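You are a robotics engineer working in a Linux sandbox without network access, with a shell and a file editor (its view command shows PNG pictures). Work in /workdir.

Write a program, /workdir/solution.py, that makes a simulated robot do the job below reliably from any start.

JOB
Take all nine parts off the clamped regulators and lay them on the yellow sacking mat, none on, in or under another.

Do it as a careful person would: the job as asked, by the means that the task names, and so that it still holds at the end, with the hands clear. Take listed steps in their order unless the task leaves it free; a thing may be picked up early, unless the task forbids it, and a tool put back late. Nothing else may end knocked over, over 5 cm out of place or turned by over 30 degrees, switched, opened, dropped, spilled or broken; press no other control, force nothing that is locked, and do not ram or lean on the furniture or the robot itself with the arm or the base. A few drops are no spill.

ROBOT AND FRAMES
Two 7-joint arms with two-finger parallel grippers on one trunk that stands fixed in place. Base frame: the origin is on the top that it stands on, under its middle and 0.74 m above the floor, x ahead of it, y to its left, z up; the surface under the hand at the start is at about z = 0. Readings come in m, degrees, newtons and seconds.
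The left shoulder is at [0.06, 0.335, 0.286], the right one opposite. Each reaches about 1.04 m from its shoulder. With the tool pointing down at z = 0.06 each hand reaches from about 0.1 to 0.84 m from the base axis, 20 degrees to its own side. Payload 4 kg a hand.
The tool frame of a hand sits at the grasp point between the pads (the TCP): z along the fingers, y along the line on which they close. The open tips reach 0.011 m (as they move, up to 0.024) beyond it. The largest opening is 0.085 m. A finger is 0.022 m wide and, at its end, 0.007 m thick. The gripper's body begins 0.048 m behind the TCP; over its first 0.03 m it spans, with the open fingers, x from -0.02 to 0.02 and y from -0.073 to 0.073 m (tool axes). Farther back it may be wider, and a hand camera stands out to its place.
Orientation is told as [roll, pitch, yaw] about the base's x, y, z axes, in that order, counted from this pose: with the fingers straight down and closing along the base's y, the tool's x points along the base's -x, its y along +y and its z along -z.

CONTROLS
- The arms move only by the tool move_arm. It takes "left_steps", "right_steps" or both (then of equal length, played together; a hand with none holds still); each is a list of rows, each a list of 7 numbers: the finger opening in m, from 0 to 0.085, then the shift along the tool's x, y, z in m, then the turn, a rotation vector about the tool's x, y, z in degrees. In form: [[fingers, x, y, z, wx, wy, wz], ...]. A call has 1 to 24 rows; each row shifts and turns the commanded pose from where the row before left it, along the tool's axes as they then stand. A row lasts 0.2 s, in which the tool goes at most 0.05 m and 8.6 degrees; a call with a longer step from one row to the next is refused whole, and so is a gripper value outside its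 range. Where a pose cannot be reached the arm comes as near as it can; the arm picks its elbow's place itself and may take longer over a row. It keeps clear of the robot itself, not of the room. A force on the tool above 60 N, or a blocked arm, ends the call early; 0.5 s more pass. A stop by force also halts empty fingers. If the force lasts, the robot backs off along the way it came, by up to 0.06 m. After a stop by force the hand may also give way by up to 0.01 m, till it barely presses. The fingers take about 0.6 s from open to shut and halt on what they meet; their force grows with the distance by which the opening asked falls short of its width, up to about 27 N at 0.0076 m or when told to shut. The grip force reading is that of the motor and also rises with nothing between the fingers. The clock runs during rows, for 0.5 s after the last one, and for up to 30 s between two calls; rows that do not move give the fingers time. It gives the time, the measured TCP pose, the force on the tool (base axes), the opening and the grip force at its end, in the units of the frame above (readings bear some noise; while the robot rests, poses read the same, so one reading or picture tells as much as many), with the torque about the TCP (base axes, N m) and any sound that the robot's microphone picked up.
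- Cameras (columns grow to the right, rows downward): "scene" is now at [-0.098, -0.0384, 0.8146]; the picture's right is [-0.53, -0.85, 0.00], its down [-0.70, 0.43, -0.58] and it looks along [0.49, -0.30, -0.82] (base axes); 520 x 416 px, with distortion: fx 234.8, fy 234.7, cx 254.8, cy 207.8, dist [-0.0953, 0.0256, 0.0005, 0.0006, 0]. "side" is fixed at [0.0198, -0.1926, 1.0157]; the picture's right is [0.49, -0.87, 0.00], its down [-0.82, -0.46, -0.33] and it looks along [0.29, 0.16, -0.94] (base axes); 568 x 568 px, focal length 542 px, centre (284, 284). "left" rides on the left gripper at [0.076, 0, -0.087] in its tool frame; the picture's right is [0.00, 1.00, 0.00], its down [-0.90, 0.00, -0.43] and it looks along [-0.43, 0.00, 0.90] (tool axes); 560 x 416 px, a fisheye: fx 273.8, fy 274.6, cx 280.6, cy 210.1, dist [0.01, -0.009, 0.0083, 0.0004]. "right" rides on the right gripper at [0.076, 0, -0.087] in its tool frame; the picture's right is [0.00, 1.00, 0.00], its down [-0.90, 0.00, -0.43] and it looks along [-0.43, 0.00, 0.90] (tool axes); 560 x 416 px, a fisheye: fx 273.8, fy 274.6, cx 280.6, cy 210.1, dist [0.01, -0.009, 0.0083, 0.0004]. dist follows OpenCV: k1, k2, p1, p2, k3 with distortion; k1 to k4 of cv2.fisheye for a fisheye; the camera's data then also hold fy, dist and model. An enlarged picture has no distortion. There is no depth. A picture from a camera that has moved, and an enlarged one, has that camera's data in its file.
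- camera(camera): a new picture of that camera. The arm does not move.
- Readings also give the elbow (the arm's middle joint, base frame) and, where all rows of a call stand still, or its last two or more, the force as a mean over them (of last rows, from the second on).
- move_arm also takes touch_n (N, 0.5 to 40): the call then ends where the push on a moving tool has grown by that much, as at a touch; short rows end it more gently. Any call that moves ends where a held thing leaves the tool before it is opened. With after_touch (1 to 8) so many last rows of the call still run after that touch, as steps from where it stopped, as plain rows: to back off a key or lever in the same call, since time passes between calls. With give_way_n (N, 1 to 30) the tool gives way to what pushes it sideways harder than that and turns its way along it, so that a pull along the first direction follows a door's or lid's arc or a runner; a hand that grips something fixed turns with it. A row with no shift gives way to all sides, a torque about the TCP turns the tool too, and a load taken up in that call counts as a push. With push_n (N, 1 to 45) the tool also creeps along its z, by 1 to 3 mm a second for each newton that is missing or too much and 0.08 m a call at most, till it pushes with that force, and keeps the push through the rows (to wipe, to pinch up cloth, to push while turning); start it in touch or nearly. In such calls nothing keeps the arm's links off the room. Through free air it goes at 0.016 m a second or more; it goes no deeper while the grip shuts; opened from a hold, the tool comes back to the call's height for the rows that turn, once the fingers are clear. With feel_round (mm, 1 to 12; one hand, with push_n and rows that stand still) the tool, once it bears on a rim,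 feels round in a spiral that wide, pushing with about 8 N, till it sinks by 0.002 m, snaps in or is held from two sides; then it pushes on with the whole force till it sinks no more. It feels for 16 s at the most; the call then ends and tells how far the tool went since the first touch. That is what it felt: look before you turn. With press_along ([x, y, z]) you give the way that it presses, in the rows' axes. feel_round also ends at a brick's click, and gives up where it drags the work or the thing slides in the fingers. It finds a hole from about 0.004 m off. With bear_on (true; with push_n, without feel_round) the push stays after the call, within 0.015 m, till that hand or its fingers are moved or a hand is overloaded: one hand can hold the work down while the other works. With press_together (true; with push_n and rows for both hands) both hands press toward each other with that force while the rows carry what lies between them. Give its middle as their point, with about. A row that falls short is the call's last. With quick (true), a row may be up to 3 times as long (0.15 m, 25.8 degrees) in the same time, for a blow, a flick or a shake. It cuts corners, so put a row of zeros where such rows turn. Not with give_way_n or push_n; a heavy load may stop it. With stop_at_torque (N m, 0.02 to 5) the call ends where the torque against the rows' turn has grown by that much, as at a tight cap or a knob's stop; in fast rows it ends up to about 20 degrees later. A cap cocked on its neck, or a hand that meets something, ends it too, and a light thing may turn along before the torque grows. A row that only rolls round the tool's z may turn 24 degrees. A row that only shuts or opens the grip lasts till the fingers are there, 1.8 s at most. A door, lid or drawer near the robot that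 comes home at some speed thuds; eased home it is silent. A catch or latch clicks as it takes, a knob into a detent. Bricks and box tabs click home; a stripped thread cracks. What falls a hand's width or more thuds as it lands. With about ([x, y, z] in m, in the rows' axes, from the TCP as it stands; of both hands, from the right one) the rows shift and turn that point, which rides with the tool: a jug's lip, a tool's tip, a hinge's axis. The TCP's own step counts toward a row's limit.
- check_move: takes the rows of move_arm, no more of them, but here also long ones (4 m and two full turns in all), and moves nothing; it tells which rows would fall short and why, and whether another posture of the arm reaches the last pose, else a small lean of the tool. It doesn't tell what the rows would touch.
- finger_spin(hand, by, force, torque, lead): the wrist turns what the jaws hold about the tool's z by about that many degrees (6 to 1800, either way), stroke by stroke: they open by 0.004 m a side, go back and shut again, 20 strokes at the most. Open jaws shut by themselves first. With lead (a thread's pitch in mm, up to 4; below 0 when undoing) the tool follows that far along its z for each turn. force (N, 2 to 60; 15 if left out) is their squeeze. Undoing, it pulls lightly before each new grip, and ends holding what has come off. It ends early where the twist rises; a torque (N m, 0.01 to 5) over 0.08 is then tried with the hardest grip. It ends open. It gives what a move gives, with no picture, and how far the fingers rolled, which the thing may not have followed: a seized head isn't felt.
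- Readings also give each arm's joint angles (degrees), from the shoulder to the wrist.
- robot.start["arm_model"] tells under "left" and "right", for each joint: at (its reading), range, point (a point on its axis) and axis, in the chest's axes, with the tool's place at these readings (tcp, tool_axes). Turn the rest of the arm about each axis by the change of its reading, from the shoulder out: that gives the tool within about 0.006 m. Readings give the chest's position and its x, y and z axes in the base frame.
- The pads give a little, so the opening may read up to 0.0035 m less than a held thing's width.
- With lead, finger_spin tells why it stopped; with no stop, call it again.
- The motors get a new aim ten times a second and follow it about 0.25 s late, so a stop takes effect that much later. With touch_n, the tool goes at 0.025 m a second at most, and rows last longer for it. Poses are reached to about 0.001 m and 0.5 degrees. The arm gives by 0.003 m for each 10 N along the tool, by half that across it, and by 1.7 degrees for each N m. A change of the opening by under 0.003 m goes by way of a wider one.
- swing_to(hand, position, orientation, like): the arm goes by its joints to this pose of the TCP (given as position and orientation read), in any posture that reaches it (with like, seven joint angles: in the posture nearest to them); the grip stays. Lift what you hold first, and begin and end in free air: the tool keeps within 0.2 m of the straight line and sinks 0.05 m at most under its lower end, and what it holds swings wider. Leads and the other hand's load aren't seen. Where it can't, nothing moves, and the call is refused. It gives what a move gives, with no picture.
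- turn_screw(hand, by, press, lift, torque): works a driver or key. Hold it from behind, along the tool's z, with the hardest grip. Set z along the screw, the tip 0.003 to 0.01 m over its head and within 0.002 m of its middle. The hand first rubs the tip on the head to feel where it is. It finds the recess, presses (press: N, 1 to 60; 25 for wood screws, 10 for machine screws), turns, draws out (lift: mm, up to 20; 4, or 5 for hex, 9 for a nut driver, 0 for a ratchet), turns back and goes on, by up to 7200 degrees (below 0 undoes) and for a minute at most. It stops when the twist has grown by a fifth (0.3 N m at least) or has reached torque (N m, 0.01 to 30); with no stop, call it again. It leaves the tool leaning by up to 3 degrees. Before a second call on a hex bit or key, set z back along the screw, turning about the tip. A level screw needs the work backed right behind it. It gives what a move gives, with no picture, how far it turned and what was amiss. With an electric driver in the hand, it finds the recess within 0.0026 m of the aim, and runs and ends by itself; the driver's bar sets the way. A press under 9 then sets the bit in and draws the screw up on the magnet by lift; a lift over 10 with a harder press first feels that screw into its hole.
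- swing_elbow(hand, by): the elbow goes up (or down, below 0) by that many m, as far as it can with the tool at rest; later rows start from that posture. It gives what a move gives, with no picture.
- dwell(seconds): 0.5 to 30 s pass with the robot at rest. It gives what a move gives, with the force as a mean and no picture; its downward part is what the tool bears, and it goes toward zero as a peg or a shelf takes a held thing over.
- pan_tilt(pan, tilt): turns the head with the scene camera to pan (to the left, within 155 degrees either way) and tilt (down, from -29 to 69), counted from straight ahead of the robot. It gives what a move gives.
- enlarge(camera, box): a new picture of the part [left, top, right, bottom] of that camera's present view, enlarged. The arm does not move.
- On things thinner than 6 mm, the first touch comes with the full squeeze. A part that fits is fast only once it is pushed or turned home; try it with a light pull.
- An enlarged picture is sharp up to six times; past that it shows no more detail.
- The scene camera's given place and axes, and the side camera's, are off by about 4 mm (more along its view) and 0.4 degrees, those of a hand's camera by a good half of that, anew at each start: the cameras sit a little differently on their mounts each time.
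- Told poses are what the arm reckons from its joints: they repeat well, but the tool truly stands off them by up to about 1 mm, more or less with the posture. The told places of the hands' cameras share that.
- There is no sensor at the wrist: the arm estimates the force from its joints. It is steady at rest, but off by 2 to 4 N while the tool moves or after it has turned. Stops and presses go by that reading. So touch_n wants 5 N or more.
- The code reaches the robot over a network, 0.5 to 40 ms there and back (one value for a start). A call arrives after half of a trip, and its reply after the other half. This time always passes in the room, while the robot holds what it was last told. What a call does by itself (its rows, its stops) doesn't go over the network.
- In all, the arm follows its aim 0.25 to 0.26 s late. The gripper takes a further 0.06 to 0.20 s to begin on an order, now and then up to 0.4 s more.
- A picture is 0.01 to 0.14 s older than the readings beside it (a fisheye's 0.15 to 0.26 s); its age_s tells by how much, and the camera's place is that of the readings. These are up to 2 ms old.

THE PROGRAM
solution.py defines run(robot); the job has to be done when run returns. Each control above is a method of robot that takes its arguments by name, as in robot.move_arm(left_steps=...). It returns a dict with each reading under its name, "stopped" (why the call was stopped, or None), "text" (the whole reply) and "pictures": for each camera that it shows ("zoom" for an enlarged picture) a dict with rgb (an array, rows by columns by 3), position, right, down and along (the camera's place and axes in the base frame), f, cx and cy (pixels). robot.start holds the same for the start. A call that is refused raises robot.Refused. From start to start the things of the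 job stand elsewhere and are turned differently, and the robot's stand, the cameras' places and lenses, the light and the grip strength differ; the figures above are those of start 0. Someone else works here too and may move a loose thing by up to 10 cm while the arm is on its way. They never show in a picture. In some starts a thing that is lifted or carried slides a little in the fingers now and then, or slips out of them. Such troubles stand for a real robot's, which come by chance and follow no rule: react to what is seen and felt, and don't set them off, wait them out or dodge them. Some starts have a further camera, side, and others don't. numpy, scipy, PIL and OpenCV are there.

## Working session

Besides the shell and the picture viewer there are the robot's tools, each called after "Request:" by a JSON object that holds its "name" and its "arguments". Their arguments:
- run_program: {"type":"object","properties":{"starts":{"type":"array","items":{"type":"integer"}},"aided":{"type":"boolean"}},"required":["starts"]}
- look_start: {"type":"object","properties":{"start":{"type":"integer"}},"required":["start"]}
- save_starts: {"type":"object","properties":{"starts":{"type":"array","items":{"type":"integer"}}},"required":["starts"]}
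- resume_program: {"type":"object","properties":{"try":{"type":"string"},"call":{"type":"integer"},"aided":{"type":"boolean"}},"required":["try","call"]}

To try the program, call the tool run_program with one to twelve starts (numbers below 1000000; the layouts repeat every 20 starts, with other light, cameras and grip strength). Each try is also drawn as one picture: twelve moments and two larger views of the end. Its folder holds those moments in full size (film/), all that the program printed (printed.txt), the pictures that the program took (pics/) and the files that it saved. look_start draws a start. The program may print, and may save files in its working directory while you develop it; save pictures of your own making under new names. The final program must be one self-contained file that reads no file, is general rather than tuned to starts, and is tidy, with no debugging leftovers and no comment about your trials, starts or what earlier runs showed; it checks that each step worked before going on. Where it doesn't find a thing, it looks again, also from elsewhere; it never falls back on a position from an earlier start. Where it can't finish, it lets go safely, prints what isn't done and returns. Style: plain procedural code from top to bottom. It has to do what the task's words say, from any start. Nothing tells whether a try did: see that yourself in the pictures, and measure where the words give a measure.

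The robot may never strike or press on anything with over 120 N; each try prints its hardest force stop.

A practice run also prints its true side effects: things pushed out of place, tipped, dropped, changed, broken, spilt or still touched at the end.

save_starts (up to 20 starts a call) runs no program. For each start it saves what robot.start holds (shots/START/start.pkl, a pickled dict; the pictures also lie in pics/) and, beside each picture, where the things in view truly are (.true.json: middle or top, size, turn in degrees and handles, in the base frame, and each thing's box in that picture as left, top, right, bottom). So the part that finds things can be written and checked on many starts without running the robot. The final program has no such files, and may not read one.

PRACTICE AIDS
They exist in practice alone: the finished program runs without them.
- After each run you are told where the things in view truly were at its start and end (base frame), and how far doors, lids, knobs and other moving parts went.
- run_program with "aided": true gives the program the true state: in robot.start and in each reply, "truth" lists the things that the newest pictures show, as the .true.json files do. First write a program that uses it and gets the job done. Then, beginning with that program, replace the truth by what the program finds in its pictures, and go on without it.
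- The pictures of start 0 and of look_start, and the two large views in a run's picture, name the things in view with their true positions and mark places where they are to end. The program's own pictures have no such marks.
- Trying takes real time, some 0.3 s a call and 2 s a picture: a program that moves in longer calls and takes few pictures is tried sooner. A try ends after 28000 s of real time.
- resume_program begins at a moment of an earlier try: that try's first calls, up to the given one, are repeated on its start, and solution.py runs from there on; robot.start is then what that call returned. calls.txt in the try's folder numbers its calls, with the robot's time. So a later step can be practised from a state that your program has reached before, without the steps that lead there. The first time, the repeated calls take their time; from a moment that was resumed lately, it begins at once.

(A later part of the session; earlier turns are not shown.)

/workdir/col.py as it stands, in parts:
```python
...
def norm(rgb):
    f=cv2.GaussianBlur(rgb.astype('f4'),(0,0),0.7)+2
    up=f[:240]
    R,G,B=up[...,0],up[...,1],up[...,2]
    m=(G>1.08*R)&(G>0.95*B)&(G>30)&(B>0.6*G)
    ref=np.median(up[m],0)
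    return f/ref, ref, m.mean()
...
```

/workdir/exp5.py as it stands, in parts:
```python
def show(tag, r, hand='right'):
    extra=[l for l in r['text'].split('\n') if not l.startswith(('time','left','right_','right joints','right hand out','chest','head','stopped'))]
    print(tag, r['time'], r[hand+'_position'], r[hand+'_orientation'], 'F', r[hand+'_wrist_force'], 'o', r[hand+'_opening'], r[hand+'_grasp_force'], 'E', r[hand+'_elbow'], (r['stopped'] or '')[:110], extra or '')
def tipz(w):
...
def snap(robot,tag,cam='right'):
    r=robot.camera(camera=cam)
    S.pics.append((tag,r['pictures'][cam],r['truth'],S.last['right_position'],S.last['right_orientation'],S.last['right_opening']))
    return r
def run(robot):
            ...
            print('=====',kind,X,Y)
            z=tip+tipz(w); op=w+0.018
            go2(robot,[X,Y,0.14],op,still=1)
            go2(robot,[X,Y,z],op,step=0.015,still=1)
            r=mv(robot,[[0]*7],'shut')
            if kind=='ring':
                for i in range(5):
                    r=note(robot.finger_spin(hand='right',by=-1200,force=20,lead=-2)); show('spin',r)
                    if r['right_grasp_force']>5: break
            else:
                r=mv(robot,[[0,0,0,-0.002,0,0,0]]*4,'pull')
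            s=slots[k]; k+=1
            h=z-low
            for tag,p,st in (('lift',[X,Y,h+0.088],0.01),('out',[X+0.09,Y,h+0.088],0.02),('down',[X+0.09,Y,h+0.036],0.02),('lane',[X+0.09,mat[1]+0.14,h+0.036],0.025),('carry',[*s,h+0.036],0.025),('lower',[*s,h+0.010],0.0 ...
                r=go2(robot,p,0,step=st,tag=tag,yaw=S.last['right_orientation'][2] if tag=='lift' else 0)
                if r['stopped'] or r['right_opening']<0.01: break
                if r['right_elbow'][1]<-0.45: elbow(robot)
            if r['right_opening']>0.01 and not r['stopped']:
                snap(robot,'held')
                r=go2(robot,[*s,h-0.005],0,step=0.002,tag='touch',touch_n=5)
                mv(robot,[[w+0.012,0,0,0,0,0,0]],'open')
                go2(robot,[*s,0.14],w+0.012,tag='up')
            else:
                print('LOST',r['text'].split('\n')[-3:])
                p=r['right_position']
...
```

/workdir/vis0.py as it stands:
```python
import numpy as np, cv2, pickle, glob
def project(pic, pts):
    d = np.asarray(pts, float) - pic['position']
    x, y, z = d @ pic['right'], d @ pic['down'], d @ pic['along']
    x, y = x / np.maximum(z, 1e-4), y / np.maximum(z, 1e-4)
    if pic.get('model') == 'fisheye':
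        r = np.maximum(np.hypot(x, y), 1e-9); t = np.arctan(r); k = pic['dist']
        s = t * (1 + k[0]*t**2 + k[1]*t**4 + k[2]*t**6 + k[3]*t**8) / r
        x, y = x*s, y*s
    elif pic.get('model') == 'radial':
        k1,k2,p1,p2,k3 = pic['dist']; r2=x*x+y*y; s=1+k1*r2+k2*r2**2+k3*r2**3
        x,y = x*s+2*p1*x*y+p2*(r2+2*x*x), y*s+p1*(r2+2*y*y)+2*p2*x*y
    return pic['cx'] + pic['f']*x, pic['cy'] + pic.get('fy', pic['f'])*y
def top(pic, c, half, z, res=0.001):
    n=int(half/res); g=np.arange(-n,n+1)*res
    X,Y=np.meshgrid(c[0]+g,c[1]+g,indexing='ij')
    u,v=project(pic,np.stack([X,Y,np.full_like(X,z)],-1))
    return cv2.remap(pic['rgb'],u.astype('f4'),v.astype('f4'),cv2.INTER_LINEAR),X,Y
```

View /workdir/tmp/a.png

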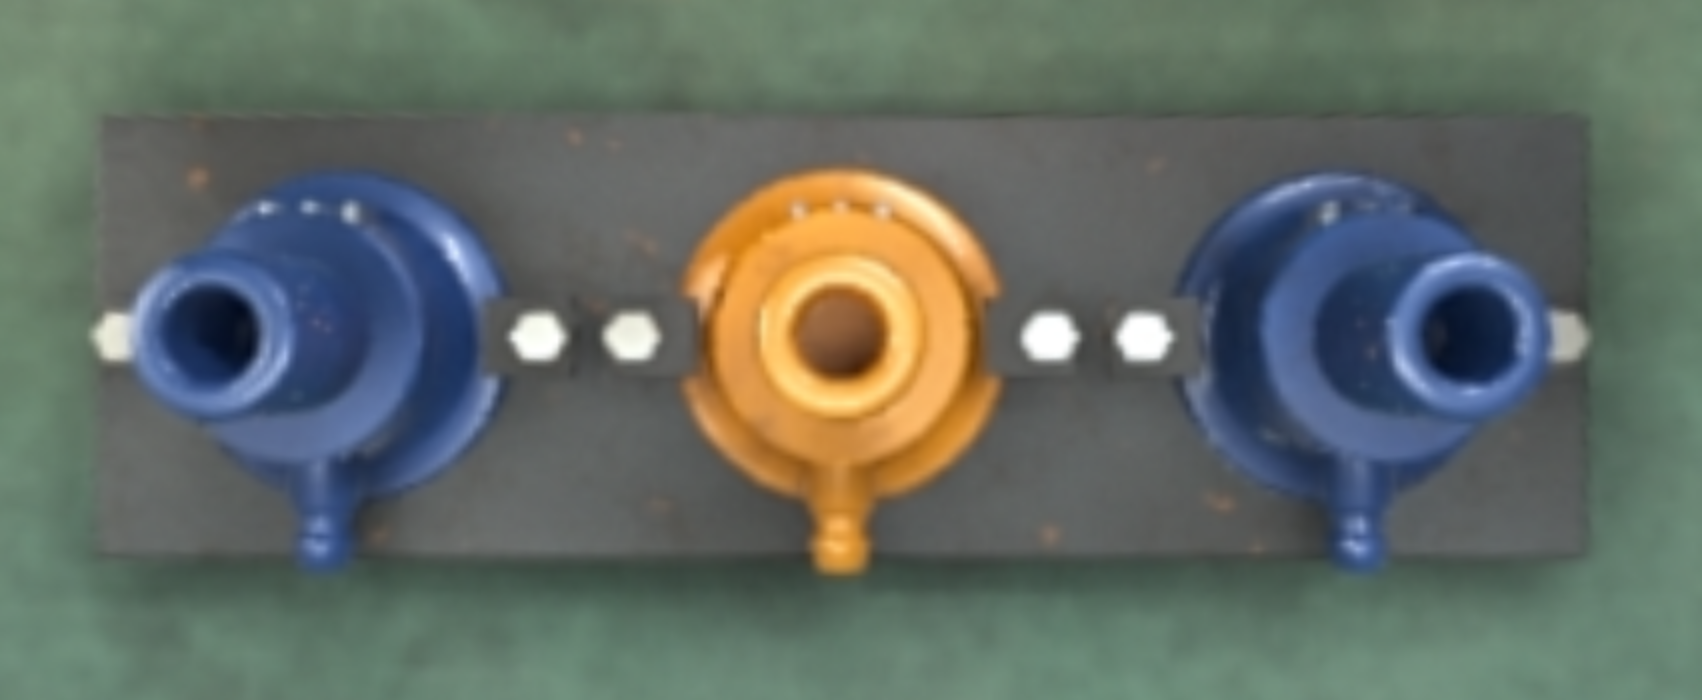

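```bash
cd /workdir; cat > main.py <<'E'
"""Strip the three clamped regulators and lay their nine plastic parts apart on the yellow mat.

The right arm does the work and its hand camera does the looking. Each picture is redrawn as a
map of the table, seen from straight above. Lengths are in metres, angles in degrees.
"""
import cv2
import numpy as np
from scipy.spatial.transform import Rotation

# The parts of a regulator in the order in which they come off: the width where they are gripped,
# their outer radius, and the heights of their bottom, their top and the gripping fingertips.
PARTS = [
    {"name": "dust plug", "width": 0.022, "radius": 0.016, "bottom": 0.068, "top": 0.097,
     "tips": 0.085, "threaded": False},
    {"name": "lock ring", "width": 0.041, "radius": 0.0205, "bottom": 0.061, "top": 0.077,
     "tips": 0.063, "threaded": True},
    {"name": "neck collar", "width": 0.048, "radius": 0.024, "bottom": 0.046, "top": 0.060,
     "tips": 0.0475, "threaded": False},
]
REGULATORS = 3

DOWN = np.diag([-1.0, 1.0, -1.0])            # tool axes with the fingers straight down
SHOULDER = np.array([0.06, -0.335, 0.286])
WRIST = 0.31                                 # from the wrist joint to the TCP
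CAMERA_ARM = 0.076                           # from the tool's axis to its camera
WIDE = 0.085                                 # the largest opening
WORK_YAW = -30                               # keeps the last joint off its stop over the mat
HIGH = 0.30                                  # a TCP height that clears all on the table
LOOKOUTS = [(0.26, -0.07), (0.26, 0.2), (0.26, -0.3), (0.15, 0.1), (0.15, -0.15),
            (0.42, -0.3), (0.42, 0.0), (0.42, 0.25)]

CELL = 0.001
GRID = np.stack(np.meshgrid(np.arange(-0.05, 0.75, CELL), np.arange(-0.65, 0.55, CELL),
                            indexing="ij"), -1)
LYING = 0.015                                # the height at which loose parts are mapped


# ---------------------------------------------------------------- moving

def tool_axes(yaw, lean=0):
    """The axes of a downward tool that leans about the line on which its fingers close."""
    return Rotation.from_euler("yz", [lean, yaw], degrees=True).as_matrix() @ DOWN


def pose(job, hand="right"):
    turn = Rotation.from_euler("xyz", job["now"][hand + "_orientation"], degrees=True)
    return np.array(job["now"][hand + "_position"]), turn.as_matrix() @ DOWN


def tip_reach(opening):
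    """How far the fingertips, which swing on an arc, stand beyond the TCP."""
    return np.sqrt(0.0575 ** 2 - (opening / 2 - 0.0057) ** 2) - 0.033


def bearing(place):
    return np.degrees(np.arctan2(place[1] - SHOULDER[1], place[0] - SHOULDER[0]))


def reachable(tips, axes):
    """Whether the arm can bring its fingertips to these points, and a hand's width above."""
    wrist = tips - (WRIST + 0.022) * axes[:, 2] - SHOULDER
    return ((np.linalg.norm(wrist, axis=-1) > 0.255)
            & (np.linalg.norm(wrist + [0, 0, 0.11], axis=-1) < 0.715))


def move(job, position, axes, opening, step=0.04, hand="right", **options):
    """Go straight to a pose, with the right elbow kept in. True if the hand got there."""
    here, facing = pose(job, hand)
    shift = np.asarray(position) - here
    turn = Rotation.from_matrix(facing.T @ axes).as_rotvec()
    count = 1 + int(max(np.linalg.norm(shift) / step, np.degrees(np.linalg.norm(turn)) / 8))
    rows = []
    for _ in range(count):
        row = [opening, *(facing.T @ shift / count), *np.degrees(turn / count)]
        rows.append([float(value) for value in row])
        facing = facing @ Rotation.from_rotvec(turn / count).as_matrix()
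    stages = 1 + int(max(np.linalg.norm(shift) / 0.22, (count - 1) / 24))
    for stage in np.array_split(rows, stages):
        job["now"] = job["robot"].move_arm(**{hand + "_steps": stage.tolist()}, **options)
        if job["now"]["stopped"]:
            return False
        if job["now"]["right_elbow"][1] < SHOULDER[1] - 0.09 and not options:
            job["now"] = job["robot"].swing_elbow(hand="right", by=0.1)
    return np.linalg.norm(pose(job, hand)[0] - position) < 0.006


def set_fingers(job, opening):
    job["now"] = job["robot"].move_arm(right_steps=[[float(opening), 0, 0, 0, 0, 0, 0]])


def overhead(place):
    """The nearest point to the one high above a place that the hand reaches with ease."""
    out = np.asarray(place[:2]) - SHOULDER[:2]
    span = np.linalg.norm(out)
    return np.append(SHOULDER[:2] + out * np.clip(span, 0.2, 0.6) / span, HIGH)


def travel(job, position, axes, opening=WIDE):
    """Take the empty hand up, over everything on the table, and down to a pose."""
    here, facing = pose(job)
    as_it_is = min(job["now"]["right_opening"], WIDE)
    legs = [([*here[:2], max(here[2], 0.14)], facing, as_it_is), (overhead(here), facing, opening),
            (overhead(position), axes, opening), (position, axes, opening)]
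    for goal, goal_axes, fingers in legs:
        here, facing = pose(job)
        if np.linalg.norm(here - goal) < 0.004 and np.abs(facing - goal_axes).max() < 0.03:
            continue
        if not move(job, goal, goal_axes, fingers):
            raise RuntimeError(f"the hand did not get to {np.round(goal, 3)}")


def park_left_arm(job):
    here, facing = pose(job, "left")
    for goal in ([*here[:2], max(here[2], HIGH + 0.03)], [0.35, 0.55, HIGH + 0.05]):
        if not move(job, goal, facing, WIDE, hand="left"):
            raise RuntimeError("the left arm did not get out of the way")


# ---------------------------------------------------------------- maps

def cells(points):
    """The rows and columns of the map at these points."""
    index = np.round((np.asarray(points)[..., :2] - GRID[0, 0]) / CELL).astype(int)
    index = np.clip(index, 0, np.array(GRID.shape[:2]) - 1)
    return index[..., 0], index[..., 1]


def hull_mask(points):
    rows, columns = cells(points)
    hull = cv2.convexHull(np.column_stack([columns, rows]).astype(np.int32))
    return cv2.fillConvexPoly(np.zeros(GRID.shape[:2], np.uint8), hull, 1) > 0


def outline(mask):
    return cv2.convexHull(GRID[mask].astype(np.float32))[:, 0].astype(float)


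def circle(centre, radius):
    angles = np.linspace(0, 2 * np.pi, 24, endpoint=False)
    return centre + radius * np.column_stack([np.cos(angles), np.sin(angles)])


def distance(mask):
    """How far each cell is from the mask."""
    return np.minimum(cv2.distanceTransform((~mask).astype(np.uint8), cv2.DIST_L2, 5) * CELL, 1)


def cores(mask, radius):
    """The mask without all that is thinner than a disc of this radius."""
    return distance(distance(~mask) > radius) <= radius


def blobs(mask, least_area):
    count, labels, stats, _ = cv2.connectedComponentsWithStats(mask.astype(np.uint8))
    return [labels == k for k in range(1, count)
            if stats[k, cv2.CC_STAT_AREA] * CELL ** 2 >= least_area]


def band_mean(image, inner, outer):
    """The mean of the image between two radii about each cell."""
    span = np.arange(-int(outer / CELL), int(outer / CELL) + 1) * CELL
    radius = np.hypot(*np.meshgrid(span, span))
    band = ((radius >= inner) & (radius <= outer)).astype(np.float32)
    return cv2.filter2D(image.astype(np.float32), -1, band / band.sum())


def peak(score):
    """The place and the value of the highest score."""
    best = np.unravel_index(np.argmax(score), score.shape)
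    top = (score > score[best] - 0.03) & (np.abs(GRID - GRID[best]).max(-1) < 0.005)
    return GRID[top].mean(0), score[best]


# ---------------------------------------------------------------- seeing

def take_picture(job, place, yaw=None):
    """A picture from high above a place, with the colours relative to the green table."""
    axes = tool_axes(min(0, bearing(place) - 20) if yaw is None else yaw)
    travel(job, overhead(place - CAMERA_ARM * axes[:2, 0]), axes)
    job["now"] = job["robot"].dwell(seconds=0.5)
    picture = dict(job["robot"].camera(camera="right")["pictures"]["right"])
    picture["position"] = picture["position"] - pose(job)[1][:, :2] @ job["camera_error"]
    rgb = cv2.GaussianBlur(picture["rgb"].astype(np.float32), (0, 0), 0.6) + 2
    clear = rgb[:int(picture["cy"]) + 30]
    red, green, blue = np.moveaxis(clear, -1, 0)
    table = (green > 1.08 * red) & (green > 0.95 * blue) & (blue > 0.6 * green) & (green > 30)
    picture["rgb"] = rgb / np.median(clear[table if table.mean() > 0.05 else green > 0], 0)
    return picture


def colour_map(picture, height):
    """Masks of the colours that the fisheye picture shows in the level plane at this height."""
    rays = np.dstack([GRID, np.full(GRID.shape[:2], height)]) - picture["position"]
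    right, down, along = (rays @ picture[axis] for axis in ("right", "down", "along"))
    aside = np.hypot(right, down) + 1e-9
    angle = np.arctan2(aside, along)
    scale = angle * np.polyval([*picture["dist"][::-1], 1], angle ** 2) / aside
    column = (picture["cx"] + picture["f"] * scale * right).astype(np.float32)
    row = (picture["cy"] + picture["fy"] * scale * down).astype(np.float32)
    seen = (row > 0) & (down < 0.12 * along) & (angle < np.radians(55))  # the fingers hide the rest
    rgb = cv2.remap(picture["rgb"], column, row, cv2.INTER_LINEAR, borderMode=cv2.BORDER_REPLICATE)
    redness = np.log(rgb[..., 0] / rgb[..., 1])
    blueness = np.log(rgb[..., 2] / rgb[..., 1])
    light = np.log(rgb.mean(-1))
    grey = (np.abs(redness - 0.27) < 0.15) & (np.abs(blueness - 0.08) < 0.2)
    masks = {
        "seen": seen,
        "table": (redness < 0.15) & (np.abs(blueness) < 0.2) & (light < 0.55),
        "yellow": (np.abs(redness - 0.35) < 0.2) & (blueness < -0.17),
        "red": (redness > 0.6) & (blueness > -0.45),
        "metal": ((redness > 0.55) & (blueness <= -0.45)) | (blueness > 0.3),
        "white": (grey & (light > 0.35)) | ((light > 0.55) & (np.abs(blueness - 0.08) < 0.25)),
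        "black": grey & (blueness > 0) & (light < 0.05),
    }
    masks = {name: mask & seen for name, mask in masks.items()}
    masks["pale"] = np.log(rgb.min(-1))
    return masks


def find_mat(picture):
    """The outline of the mat, or None."""
    patches = blobs(cores(colour_map(picture, 0)["yellow"], 0.003), 0.02)
    return outline(max(patches, key=np.sum)) if patches else None


def find_stacks(picture):
    """The rough places of white things that stand on a painted metal body."""
    colours = colour_map(picture, 0.065)
    by_metal = distance(cores(colours["metal"], 0.0015)) < 0.008
    places = []
    for blob in blobs(cores(colours["white"], 0.0015), 0.0004):
        centre, radius = cv2.minEnclosingCircle(outline(blob).astype(np.float32))
        if 0.018 < radius < 0.045 and (blob & by_metal).any():
            places.append(np.array(centre))
    return places


def centre_stack(job, guess, yaw=None):
    """The axis of the regulator near a guess, from its plug within the white ring, or None."""
    pale = colour_map(take_picture(job, guess, yaw), 0.08)["pale"]
    contrast = band_mean(pale, 0.0163, 0.02) - band_mean(pale, 0.011, 0.0157)
    place, score = peak(np.where(hull_mask(circle(guess, 0.025)), contrast, -1))
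    return place if score > 0.3 else None


def survey(job):
    """Find the mat and the regulators, and how far off its given place the camera sits."""
    places = []
    for lookout in LOOKOUTS:
        picture = take_picture(job, lookout)
        if job["mat"] is None:
            job["mat"] = find_mat(picture)
        for guess in find_stacks(picture):
            if all(np.linalg.norm(guess - place) > 0.05 for place in places):
                place = centre_stack(job, guess)
                if place is not None:
                    places.append(place)
        if job["mat"] is not None and len(places) >= REGULATORS:
            break
    else:
        raise RuntimeError("the mat or a regulator was not found")

    # Seen from two opposite yaws, the error of the camera's mount shows with opposite signs.
    middle = min(places, key=lambda place: np.linalg.norm(place - np.mean(places, 0)))
    seen = [centre_stack(job, middle, yaw) for yaw in (-175, 0)]
    if seen[0] is not None and seen[1] is not None:
        job["camera_error"] = np.linalg.solve((tool_axes(-175) - tool_axes(0))[:2, :2],
                                              seen[0] - seen[1])
    places = [place - tool_axes(0)[:2, :2] @ job["camera_error"] for place in places]

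    mat = find_mat(take_picture(job, mat_lookout(job)))
    if mat is not None:
        job["mat"] = mat
    places.sort(key=lambda place: np.linalg.norm(place - job["mat"].mean(0)))
    job["regulators"] = [{"place": place, "parts": list(PARTS)} for place in places]


def mat_lookout(job):
    return (job["mat"].min(0) + job["mat"].max(0)) / 2 + [-0.045, 0.03]


def row_frame(job):
    """The middle of the row of regulators, the way along it to the mat, and the way outward."""
    first, last = job["regulators"][0]["place"], job["regulators"][-1]["place"]
    along = (first - last) / np.linalg.norm(first - last)
    return (first + last) / 2, along, np.array([along[1], -along[0]]) * np.sign(along[1])


def fixture(job):
    """The plate, the bodies and the parts still on them, as prisms: outline, bottom, top, kind."""
    middle, along, outward = row_frame(job)
    corners = np.array([[1, 1], [1, -1], [-1, -1], [-1, 1]])
    frame = np.array([along, outward])
    prisms = [(middle + corners * [0.151, 0.046] @ frame, 0, 0.011, "metal"),
              (middle + corners * [0.146, 0.008] @ frame, 0, 0.026, "metal")]
    for regulator in job["regulators"]:
        place = regulator["place"]
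        prisms += [(circle(place, 0.033), 0, 0.021, "metal"),
                   (place + (corners * [0.006, 0.023] + [0, 0.023]) @ frame, 0, 0.035, "metal"),
                   (circle(place, 0.023), 0, 0.046, "metal"),
                   (circle(place, 0.013), 0, 0.08, "metal")]
        prisms += [(circle(place, part["radius"]), part["bottom"], part["top"], "plastic")
                   for part in regulator["parts"]]
    return prisms


def covered(picture, prisms):
    """The cells of the map of loose parts that these prisms take up in the picture."""
    eye = picture["position"]
    mask = np.zeros(GRID.shape[:2], bool)
    for shape, bottom, top, _ in prisms:
        mask |= hull_mask(np.vstack([eye[:2] + (shape - eye[:2]) * (eye[2] - LYING) / (eye[2] - z)
                                     for z in (bottom, top)]))
    return distance(mask) < 0.004


def loose_part(shape, height, plug):
    centre, radius = cv2.minEnclosingCircle(shape.astype(np.float32))
    return {"outline": shape, "centre": np.array(centre), "radius": radius, "height": height,
            "plug": plug}


def read_table(job, picture):
    """The loose parts in a picture, and a mask of the bulky things, such as the chart."""
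    colours = colour_map(picture, LYING)
    prisms = fixture(job)
    on_fixture = covered(picture, prisms)
    mounted = covered(picture, [prism for prism in prisms if prism[3] == "plastic"])
    other = colours["seen"] & ~colours["table"] & ~colours["yellow"] & ~on_fixture
    bulky = cores(distance(distance(other) > 0.003) > 0.003, 0.03)
    bulky = other & (distance(bulky) < 0.014)
    free = ~bulky & ~mounted

    parts = []
    for mask in (colours["red"] & free, colours["black"] & free & ~on_fixture):
        for blob in blobs(cores(mask, 0.004), 0.0003):
            parts.append(loose_part(outline(blob), 0.032, True))

    # Rings and collars that lie flat show as white bands round a hole.
    white = colours["white"] & ~mounted
    score = (band_mean(white, 0.015, 0.0195) - band_mean(white, 0, 0.011)
             - 0.5 * band_mean(white, 0.027, 0.031))
    score[bulky | ~colours["seen"]] = 0
    wide = band_mean(white, 0.0215, 0.0235)
    while score.max() > 0.6:
        centre, _ = peak(score)
        radius = PARTS[2 if wide[cells(centre)] > 0.65 else 1]["radius"]
        parts.append(loose_part(circle(centre, radius), 0.017, False))
        taken = hull_mask(circle(centre, radius + 0.005))
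        score[taken] = 0
        white &= ~taken

    # What white is left belongs to ones that are tilted, on edge or partly covered.
    for blob in blobs(cores(white, 0.002), 0.0004):
        part = loose_part(outline(blob), 0.045, False)
        if 0.016 < part["radius"] < 0.035 and not (blob & bulky).any():
            parts.append(part)
    return {"parts": parts, "bulky": bulky}


def look(job, place):
    return read_table(job, take_picture(job, place))


# ---------------------------------------------------------------- finding room

def height_map(job, bulky, parts):
    heights = np.where(bulky, HIGH, 0).astype(np.float32)
    for shape, _, top, _ in fixture(job):
        heights = np.maximum(heights, np.float32(top) * hull_mask(shape))
    ground = heights.copy()
    for part in parts:
        top = min(ground[cells(part["centre"])], 0.03) + part["height"]
        heights = np.maximum(heights, np.float32(top) * hull_mask(part["outline"]))
    return heights


def widened(heights, margin):
    size = 2 * int(round(margin / CELL)) + 1
    return cv2.dilate(heights, cv2.getStructuringElement(cv2.MORPH_ELLIPSE, (size, size)))


def hand_points(width, opening):
    """Points on the hand, in tool axes from the fingertips, as it shuts from an opening."""
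    gap, half = width / 2, opening / 2
    layers = [(0.0, -0.011, 0.011, gap, half + 0.008),      # distance back, x from, x to, y from, y to
              (0.02, -0.011, 0.011, gap, half + 0.013),
              (0.035, -0.015, 0.015, gap, half + 0.028),
              (0.055, -0.02, 0.02, 0, half + 0.035),
              (0.09, -0.04, 0.1, 0, 0.025)]
    layers += [(back, -0.047, 0.047, 0, 0.05) for back in (0.1, 0.15, 0.2, 0.25, 0.3)]
    points = []
    for back, x0, x1, y0, y1 in layers:
        spacing = 0.004 if back < 0.03 else 0.008
        for x in np.linspace(x0, x1, 2 + int((x1 - x0) / spacing)):
            for y in np.linspace(y0, y1, 2 + int((y1 - y0) / spacing)):
                points += [(x, y, -back), (x, -y, -back)]
    return np.array(points)


def lowest(heights, places, points):
    """How low the fingertips can go at these places before one of the points meets something."""
    under = heights[cells(np.asarray(places)[..., None, :] + points[:, :2])]
    return (under - points[:, 2]).max(-1)


def free_slots(job, view, radius, width, axes):
    """Up to three free places on the mat, the farthest from the regulators first."""
    spots = GRID[::4, ::4][distance(~hull_mask(job["mat"]))[::4, ::4] > radius + 0.018]
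    spots = spots[reachable(np.column_stack([spots, np.zeros(len(spots))]), axes)
                  & (spots[:, 1] > SHOULDER[1] - 0.07)]
    heights = height_map(job, view["bulky"], view["parts"])
    hand = hand_points(width, width + 0.012) @ axes.T
    room = distance(heights > 0)[cells(spots)] - radius
    _, along, outward = row_frame(job)
    slots = []
    for gap in (0.018, 0.012, 0.007):
        clear = lowest(widened(heights, gap / 3), spots, hand) < 0.001 - hand[:, 2].min()
        good = spots[clear & (room > gap)]
        for spot in good[np.argsort(-good @ (along + 0.3 * outward))]:
            if all(np.linalg.norm(spot - slot) > 0.05 for slot in slots):
                slots.append(spot)
            if len(slots) == 3:
                return slots
    return slots


def plan_grasp(heights, part):
    """The yaw, lean, width, opening and fingertip position that reach lowest round a part."""
    tight, roomy = widened(heights, 0.002), widened(heights, 0.006)
    best, least = None, np.inf
    for yaw in range(-165, min(16, int(bearing(part["centre"])) - 9), 15):
        closing = tool_axes(yaw)[:2, 1]
        across = (part["outline"] - part["centre"]) @ closing
        width = np.ptp(across)
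        centre = part["centre"] + closing * (across.max() + across.min()) / 2
        for spare in (0.022, 0.01):
            opening = min(width + spare, WIDE)
            points = hand_points(width, opening)
            for lean in (0, -10, 10, -20, 20, -30, 30):
                axes = tool_axes(yaw, lean)
                hand = points @ axes.T
                tips = np.append(centre, lowest(tight, centre, hand) + 0.002)
                cost = (tips[2] + 0.2 * min(lowest(roomy, centre, hand), 0.05) + 0.2 * width
                        - 0.15 * spare + 0.0001 * abs(lean) + 0.00001 * abs(yaw - WORK_YAW))
                if cost < least and tips[2] < 0.07 and reachable(tips, axes):
                    best, least = (yaw, lean, width, opening, tips), cost
    return best


def plan_route(job, heights, start, slot, load):
    """The lower of two ways to a slot, straight or by the lane beside the regulators.

    Returns the end of each leg with the height of the fingertips along it.
    """
    middle, along, outward = row_frame(job)
    lane = middle + 0.09 * outward
    entry = min((start - middle) @ along, 0.17)
    heights = widened(heights, 0.006)
    best, least = None, np.inf
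    for way in ([start, slot], [start, lane + entry * along, lane + 0.17 * along, slot]):
        legs, cost = [], 0
        for begin, end in zip(way, way[1:]):
            tips = min(lowest(heights, np.linspace(begin, end, 60), load).max() + 0.016, 0.135)
            legs.append(np.append(end, tips))
            cost += np.linalg.norm(end - begin) * tips
        if cost < least:
            best, least = legs, cost
    return best


# ---------------------------------------------------------------- handling

def holding(job):
    return job["now"]["right_opening"] > 0.008 and job["now"]["right_grasp_force"] > 5


def touch_down(job, axes):
    """Lower the hand until it, or what it holds, meets something."""
    here, _ = pose(job)
    floor = tip_reach(job["now"]["right_opening"]) * -axes[2, 2] - 0.004
    move(job, [*here[:2], floor], axes, 0, step=0.003, touch_n=6)


def release(job):
    set_fingers(job, min(job["now"]["right_opening"] + 0.012, WIDE))


def lay_on_mat(job, slots, heights, axes, radius, drop):
    """Carry the held part low to a slot and set it down. False if it was lost on the way.

    The part has this radius and reaches this far below the fingertips.
    """
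    width = job["now"]["right_opening"]
    back = -tip_reach(width) * axes[:, 2]
    body = np.vstack([circle(0, radius), circle(0, radius / 2)])
    load = np.vstack([hand_points(width, width) @ axes.T,
                      np.column_stack([body, np.full(len(body), -drop)])])
    for slot in slots:
        for end in plan_route(job, heights, (pose(job)[0] - back)[:2], slot, load):
            here, facing = pose(job)
            goal = end + back
            for position, turned, step in (([*here[:2], goal[2]], facing, 0.012),
                                           (goal, axes, 0.025)):
                if np.linalg.norm(pose(job)[0] - position) < 0.004:
                    continue
                arrived = move(job, position, turned, 0, step)
                if not holding(job):
                    return False
                if not arrived:
                    raise RuntimeError("the way to the mat was blocked")
        touch_down(job, axes)
        if not holding(job):
            return False
        if pose(job)[0][2] - back[2] < drop + 0.011:    # any higher, it rests on another part
            break
    release(job)
    return True


def grip_on_regulator(job, place, part):
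    """Shut the fingers at the level of a part. True if it is there."""
    position = np.append(place, part["tips"] + tip_reach(part["width"]))
    opening = part["width"] + 0.024
    for yaw in (WORK_YAW, WORK_YAW - 90):
        axes = tool_axes(yaw)
        travel(job, position + [0, 0, 0.045], axes, opening)
        if move(job, position, axes, opening, step=0.005, touch_n=8):
            set_fingers(job, 0)
            if job["now"]["right_opening"] > part["width"] - 0.006:
                return True
            set_fingers(job, opening)
            return False
    raise RuntimeError(f"something is in the way of a {part['name']}")


def loosen(job, part):
    """Unscrew or pull off the gripped part. True if it came free and is still held."""
    if part["threaded"]:
        for _ in range(5):
            job["now"] = job["robot"].finger_spin(hand="right", by=-1200, force=20, lead=-2)
            if holding(job):
                break
        else:
            return False
    here, facing = pose(job)
    return move(job, here + [0, 0, 0.008], facing, 0, step=0.002) and holding(job)


def take_off(job, regulator, part, view):
    """Take a part off its regulator and lay it on the mat; again, if it falls back on."""
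    axes = tool_axes(WORK_YAW)
    slots = free_slots(job, view, part["radius"], part["width"], axes)
    if not slots:
        raise RuntimeError("there is no room on the mat")
    for _ in range(4):
        if not grip_on_regulator(job, regulator["place"], part):
            break
        if not loosen(job, part):
            set_fingers(job, part["width"] + 0.024)
            continue
        regulator["parts"] = PARTS[PARTS.index(part) + 1:]
        heights = height_map(job, view["bulky"], view["parts"])
        if lay_on_mat(job, slots, heights, axes, part["radius"], part["tips"] - part["bottom"]):
            break
        print(f"A {part['name']} slipped from the fingers.")
    else:
        return
    regulator["parts"] = PARTS[PARTS.index(part) + 1:]


def fetch(job, stray, mat_view):
    """Pick up a loose part, after a look from straight above, and lay it in a free slot."""
    view = look(job, stray["centre"])
    alike = [part for part in view["parts"] if part["plug"] == stray["plug"]
             and np.linalg.norm(part["centre"] - stray["centre"]) < 0.04]
    if not alike:
        return
    part = min(alike, key=lambda part: np.linalg.norm(part["centre"] - stray["centre"]))
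    others = [other for other in view["parts"] if other is not part]
    grasp = plan_grasp(height_map(job, view["bulky"], others), part)
    if grasp is None:
        return
    yaw, lean, width, opening, tips = grasp
    axes, laying_axes = tool_axes(yaw, lean), tool_axes(min(yaw, WORK_YAW), lean)
    slots = free_slots(job, mat_view, part["radius"], width, laying_axes)
    if not slots:
        return
    position = tips - tip_reach(width) * axes[:, 2]
    travel(job, [*position[:2], 0.135], axes, opening)
    if not move(job, position, axes, opening, step=0.005, touch_n=6):
        here, _ = pose(job)
        move(job, here + [0, 0, 0.003], axes, opening)
    set_fingers(job, 0)
    if holding(job):
        heights = height_map(job, view["bulky"] | mat_view["bulky"], others + mat_view["parts"])
        lay_on_mat(job, slots, heights, laying_axes, part["radius"], tips[2])


# ---------------------------------------------------------------- checking

def inset(job, part):
    """How far the whole part lies inside the edge of the mat."""
    edge = job["mat"].astype(np.float32)
    return cv2.pointPolygonTest(edge, tuple(part["centre"].tolist()), True) - part["radius"]


def crowded(part, parts):
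    return any(np.linalg.norm(part["centre"] - other["centre"])
               < part["radius"] + other["radius"] + 0.001 for other in parts if other is not part)


def search(job, tried):
    """A loose part that lies off the mat, or None."""
    for lookout in [row_frame(job)[0], *LOOKOUTS]:
        for part in look(job, lookout)["parts"]:
            tries = sum(np.linalg.norm(part["centre"] - place) < 0.02 for place in tried)
            if inset(job, part) < -part["radius"] and tries < 3:
                return part
    return None


def put_in_order(job):
    """Fetch parts until all that are off lie apart on the mat.

    Returns the last view of the mat and the number of parts that lie well in it.
    """
    expected = sum(len(PARTS) - len(regulator["parts"]) for regulator in job["regulators"])
    tried = []
    while True:
        view = look(job, mat_lookout(job))
        near = [part for part in view["parts"] if inset(job, part) > -2 * part["radius"]]
        amiss = [part for part in near if inset(job, part) < 0.003 or crowded(part, near)]
        laid = len(near) - len(amiss)
        if (laid >= expected and not amiss) or len(tried) >= 8:
            return view, laid
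        stray = amiss[len(tried) % len(amiss)] if amiss else search(job, tried)
        if stray is None:
            return view, laid
        tried.append(stray["centre"])
        fetch(job, stray, view)


def let_go(job):
    """Set down whatever is held and raise the hand."""
    try:
        if holding(job):
            touch_down(job, pose(job)[1])
            release(job)
        travel(job, overhead(pose(job)[0]), pose(job)[1])
    except (RuntimeError, job["robot"].Refused) as error:
        print(f"The hand could not be raised: {error}.")


def run(robot):
    job = {"robot": robot, "now": robot.start, "camera_error": np.zeros(2), "mat": None,
           "regulators": []}
    wanted, laid = REGULATORS * len(PARTS), 0
    try:
        job["now"] = robot.swing_elbow(hand="right", by=0.1)
        park_left_arm(job)
        survey(job)
        view, laid = put_in_order(job)
        for part in PARTS:
            for regulator in job["regulators"]:
                if regulator["parts"][0] is part:
                    take_off(job, regulator, part, view)
                    view, laid = put_in_order(job)
    except (RuntimeError, robot.Refused) as error:
        print(f"Stopped: {error}.")
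        let_go(job)
    for number, regulator in enumerate(job["regulators"], 1):
        for part in regulator["parts"]:
            print(f"Not done: the {part['name']} is still on regulator {number}.")
    if laid >= wanted:
        print(f"Done: all {wanted} parts lie apart on the mat.")
    else:
        print(f"Not done: only {laid} of {wanted} parts were seen lying apart on the mat.")
E
cat > off.py <<'E'
# offline helpers
import pickle, numpy as np, cv2, importlib, sys, time
import main as M
def prep(pic, err=(0,0)):
    picture=dict(pic)
    rgb = cv2.GaussianBlur(picture["rgb"].astype(np.float32), (0, 0), 0.6) + 2
    clear = rgb[:int(picture["cy"]) + 30]
    red, green, blue = np.moveaxis(clear, -1, 0)
    table = (green > 1.08 * red) & (green > 0.95 * blue) & (blue > 0.6 * green) & (green > 30)
    picture["rgb"] = (rgb / np.median(clear[table if table.mean() > 0.05 else green > 0], 0))
    picture['raw']=pic['rgb']
    return picture
from vis0 import project
def ortho(pic,z=0.015):
    u,v=project(pic,np.dstack([M.GRID,np.full(M.GRID.shape[:2],z)]))
    return cv2.remap(pic['raw'],u.astype('f4'),v.astype('f4'),cv2.INTER_LINEAR)[...,::-1].copy()
def labels(pic,z=0.015):
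    c=M.colour_map(pic,z); im=np.zeros(M.GRID.shape[:2]+(3,),np.uint8)
    im[c['seen']]=(255,0,255)
    for k,col in dict(table=(60,110,60),yellow=(0,200,220),metal=(255,80,0),red=(0,0,255),black=(30,30,30),white=(255,255,255)).items(): im[c[k]]=col
    return im
def draw(im,view):
    cs,_=cv2.findContours(view['bulky'].astype('u1'),cv2.RETR_LIST,cv2.CHAIN_APPROX_NONE); cv2.drawContours(im,cs,-1,(255,255,0),1)
    for p in view['parts']:
        r,c=M.cells(p['outline']); cv2.polylines(im,[np.c_[c,r].astype('i4')],True,(0,255,0) if p['plug'] else ((255,0,0) if p['height']<0.02 else (0,0,255)),1)
    return im
E
cat > t1.py <<'E'
from off import *
ims=[]
for d in ['1','2','3','4','5','8','13','17']:
    P=pickle.load(open(f'runs/006_start{d}/pics.pkl','rb'))
    T0=P[1][2]
    regs=sorted([np.array(t['centre'][:2]) for t in T0 if 'collar' in t['name']],key=lambda p:p[1])
    for tag,pic,T,*_ in P[:2]:
        pic=prep(pic); t=time.time()
        st=M.find_stacks(pic); mat=M.find_mat(pic)
        print(d,tag,[tuple(np.round((s-min(regs,key=lambda r:np.linalg.norm(r-s)))*1000).astype(int).tolist()) for s in st], None if mat is None else np.round([*mat.min(0),*mat.max(0)],3),round(time.time()-t,1))
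    mats=[p for p in P if p[0]=='mat']; out=[]
    for k,(tag,pic,T,*_) in enumerate(mats):
        n=k+1
        job={'regulators':[{'place':r,'parts':M.PARTS[(n+2-i)//3:]} for i,r in enumerate(regs)]}
        pic=prep(pic); t=time.time(); view=M.read_table(job,pic)
        out.append(len(view['parts']))
    print('   counts',out,round(time.time()-t,1))
    ims.append(np.hstack([draw(ortho(pic),view)[150:650,150:1000],labels(pic)[150:650,150:1000]]))
cv2.imwrite('tmp/a.png',np.vstack(ims[:3])); cv2.imwrite('tmp/b.png',np.vstack(ims[4:5]+ims[6:]))
E
python t1.py
```

```text
1 survey0 [(-6, 2), (-3, 5), (4, -4)] [ 0.198 -0.355  0.469 -0.063] 0.6
1 survey1 [(-5, 4), (-5, 4), (-7, 1)] [ 0.198 -0.358  0.467 -0.066] 0.4
   counts [1, 2, 3, 4, 5, 6, 7, 8, 9] 0.7
2 survey0 [(-4, -1), (-6, -12), (-3, -5)] [ 0.197 -0.406  0.465 -0.117] 0.3
2 survey1 [(-4, 2), (-3, 0), (-3, -2)] [ 0.199 -0.407  0.465 -0.118] 0.4
   counts [1, 2, 3, 4, 5, 6, 7, 8, 9] 0.7
3 survey0 [(-2, -1), (4, -15)] [ 0.151 -0.355  0.418 -0.067] 0.3
3 survey1 [(2, -1), (-2, 0), (-1, -3)] [ 0.153 -0.354  0.418 -0.066] 0.3
   counts [1, 2, 3, 4, 5, 6, 7, 8, 9] 0.7
4 survey0 [(-5, 5)] [ 0.163 -0.305  0.418 -0.014] 0.3
4 survey1 [(-1, 3), (-1, 3), (-1, 3)] [ 0.15  -0.304  0.419 -0.015] 0.3
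   counts [1, 2, 3, 4, 5, 6, 7, 8, 9] 0.7
5 survey0 [(-3, -4), (-2, -5), (0, -10)] [ 0.198 -0.355  0.464 -0.069] 0.4
5 survey1 [(-4, 0), (-4, 1), (-3, -3)] [ 0.199 -0.352  0.464 -0.066] 0.4
   counts [1, 2, 3, 4, 5, 6, 7, 8, 9] 0.7
8 survey0 [(-4, 3), (-3, -11), (2, -14)] [ 0.146 -0.407  0.415 -0.119] 0.4
8 survey1 [(-6, 4), (-6, 3), (-3, -1)] [ 0.148 -0.408  0.416 -0.118] 0.4
   counts [1, 2, 3, 4, 5, 6, 7, 8, 9] 0.7
13 survey0 [(0, -6), (1, -10)] [ 0.203 -0.304  0.468 -0.018] 0.3
13 survey1 [(2, 1), (2, -2), (0, -4)] [ 0.205 -0.3    0.47  -0.014] 0.3
   counts [2, 3, 4, 5, 5, 7, 9, 10, 10] 0.7
17 survey0 [(3, -6), (5, -10)] [ 0.155 -0.355  0.42  -0.07 ] 0.4
17 survey1 [(1, 1), (3, -2), (4, -6)] [ 0.156 -0.353  0.419 -0.067] 0.4
   counts [1, 2, 3, 4, 5, 6, 7, 8, 9] 0.7
```

View /workdir/tmp/b.png

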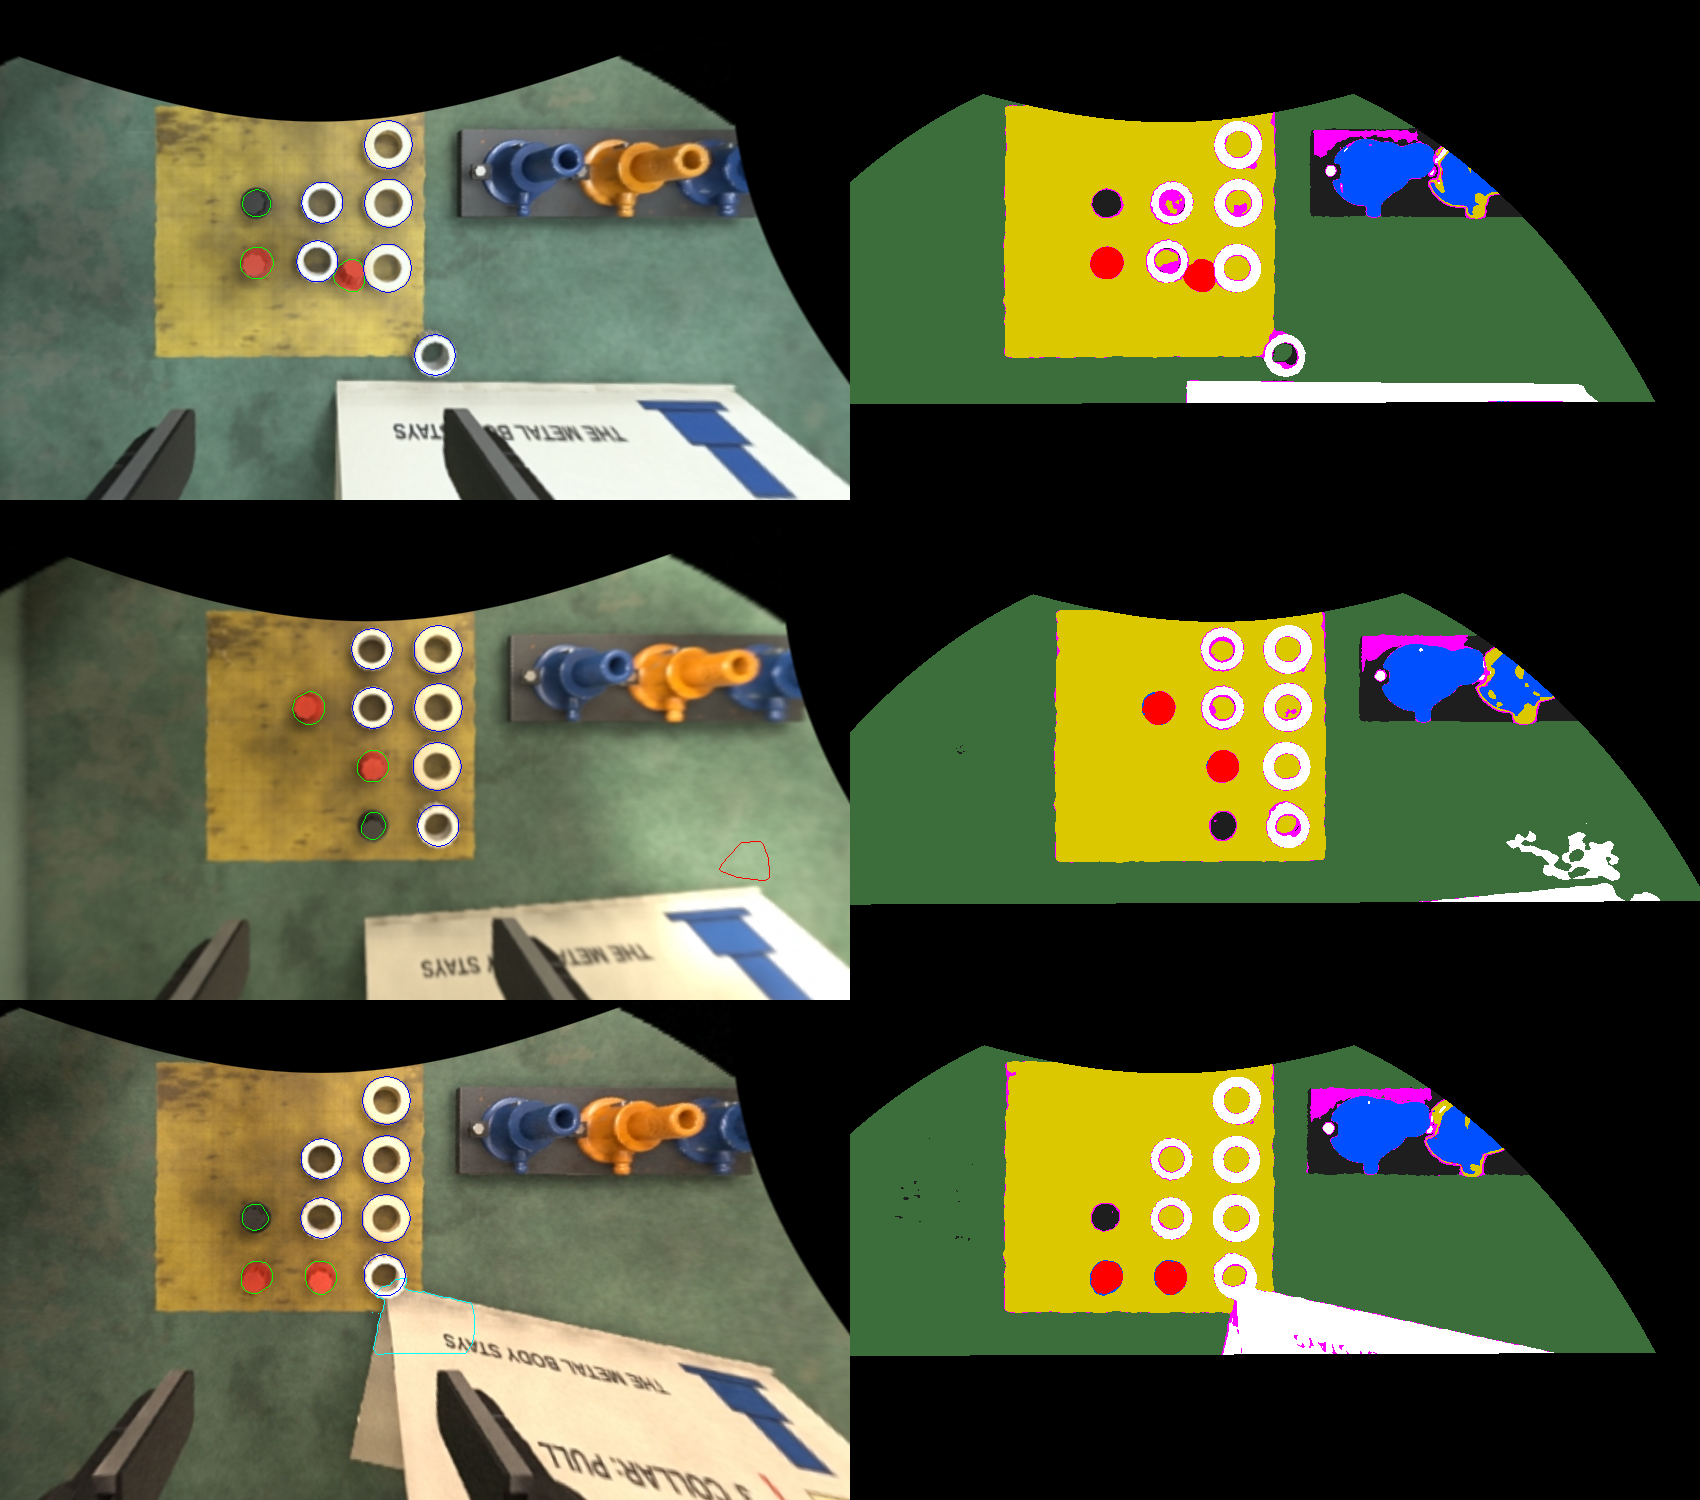

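```bash
cd /workdir; cat > t2.py <<'E'
from off import *
import json,glob
rows=[]
def norm2(rgb):
    rgb = cv2.GaussianBlur(rgb.astype(np.float32), (0, 0), 0.6) + 2
    red, green, blue = np.moveaxis(rgb, -1, 0)
    table = (green > 1.08 * red) & (green > 0.95 * blue) & (blue > 0.6 * green) & (green > 30)
    table[240:]=0
    return rgb/np.median(rgb[table],0), np.median(rgb[table],0)
def stats(pic,T,name):
    n,ref=norm2(pic['rgb'])
    a=np.log(n[...,0]/n[...,1]); b=np.log(n[...,2]/n[...,1]); l=np.log(n.mean(-1))
    c=[t for t in T if 'clamped' in t['name']][0]['centre']
    pts=np.vstack([np.c_[np.random.uniform(.07,.15,3000)+c[0],np.random.uniform(-.15,.3,3000)+c[1]],np.c_[np.random.uniform(-.16,-.09,3000)+c[0],np.random.uniform(-.3,.3,3000)+c[1]]])
    u,v=project(pic,np.c_[pts,np.zeros(len(pts))]); ok=(u>50)&(u<510)&(v>2)&(v<235)
    u=u[ok].astype(int); v=v[ok].astype(int)
    if len(u)<100: return
    f=lambda x:np.percentile(x[v,u],[0.3,99.7]).round(2)
    hi=l[v,u]>np.percentile(l[v,u],97)
    print(name,ref.round(),'a',f(a),'b',f(b),'a+b',f(a+b),'l',f(l),'bright a,b',a[v,u][hi].mean().round(2),b[v,u][hi].mean().round(2), 'raw',pic['rgb'][v,u][hi].mean(0).round())
for d in ['1','2','3','4','5','8','13','17']:
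    P=pickle.load(open(f'runs/006_start{d}/pics.pkl','rb'))
    stats(P[1][1],P[1][2],'s'+d); stats(P[-2][1],P[1][2],'m'+d)
ims=[]
for i in range(20):
    s=pickle.load(open(f'shots/{i}/start.pkl','rb'))
    ims.append(cv2.resize(s['pictures']['right']['rgb'][:250,:,::-1],None,fx=.7,fy=.7))
cv2.imwrite('tmp/a.png',np.vstack([np.hstack(ims[i:i+4]) for i in range(0,20,4)]))
E
python t2.py
```

```text
s1 [ 94. 109.  88.] a [-0.04  0.09] b [-0.05  0.04] a+b [-0.06  0.12] l [-0.42  0.2 ] bright a,b 0.03 0.02 raw [111. 125. 103.]
m1 [ 91. 105.  84.] a [-0.04  0.07] b [-0.01  0.06] a+b [-0.04  0.13] l [-0.11  0.25] bright a,b 0.03 0.04 raw [115. 127. 106.]
s2 [ 96. 119. 101.] a [-0.05  0.1 ] b [-0.04  0.03] a+b [-0.07  0.1 ] l [-0.31  0.14] bright a,b 0.02 0.0 raw [108. 132. 112.]
m2 [ 93. 114.  98.] a [-0.05  0.07] b [-0.03  0.03] a+b [-0.07  0.08] l [-0.02  0.3 ] bright a,b 0.01 0.0 raw [122. 149. 127.]
s3 [101. 124. 103.] a [-0.03  0.04] b [-0.02  0.03] a+b [-0.04  0.06] l [-0.19  0.22] bright a,b 0.01 0.02 raw [122. 148. 125.]
m3 [ 89. 108.  90.] a [-0.05  0.05] b [-0.03  0.01] a+b [-0.08  0.06] l [-0.    0.37] bright a,b 0.01 0.0 raw [126. 152. 128.]
s4 [102. 129. 115.] a [-0.03  0.05] b [-0.02  0.03] a+b [-0.04  0.06] l [-0.25  0.2 ] bright a,b 0.01 0.01 raw [120. 151. 136.]
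m4 [109. 135. 120.] a [-0.04  0.05] b [-0.02  0.03] a+b [-0.06  0.07] l [-0.06  0.28] bright a,b 0.01 0.02 raw [139. 171. 155.]
s5 [100. 125. 107.] a [-0.05  0.12] b [-0.05  0.04] a+b [-0.05  0.09] l [-0.33  0.15] bright a,b 0.0 0.01 raw [113. 141. 122.]
m5 [101. 125. 109.] a [-0.05  0.11] b [-0.05  0.03] a+b [-0.06  0.08] l [-0.04  0.2 ] bright a,b -0.0 0.0 raw [121. 150. 131.]
s8 [ 96. 122. 108.] a [-0.03  0.05] b [-0.02  0.02] a+b [-0.04  0.06] l [-0.17  0.1 ] bright a,b -0.0 0.0 raw [101. 130. 115.]
m8 [ 81. 100.  89.] a [-0.06  0.03] b [-0.02  0.02] a+b [-0.07  0.04] l [-0.04  0.32] bright a,b -0.01 0.01 raw [106. 133. 119.]
s13 [105. 122.  94.] a [-0.04  0.08] b [-0.02  0.03] a+b [-0.06  0.09] l [-0.37  0.31] bright a,b -0.0 0.02 raw [137. 159. 125.]
m13 [ 96. 110.  84.] a [-0.05  0.04] b [-0.01  0.03] a+b [-0.05  0.06] l [-0.13  0.49] bright a,b -0.02 0.02 raw [150. 176. 137.]
s17 [ 98. 108.  84.] a [-0.03  0.07] b [-0.04  0.03] a+b [-0.06  0.08] l [-0.2   0.18] bright a,b -0.01 0.01 raw [112. 125.  97.]
m17 [ 94. 104.  84.] a [-0.03  0.07] b [-0.06  0.01] a+b [-0.08  0.07] l [0.   0.33] bright a,b 0.01 -0.01 raw [128. 141. 111.]
```

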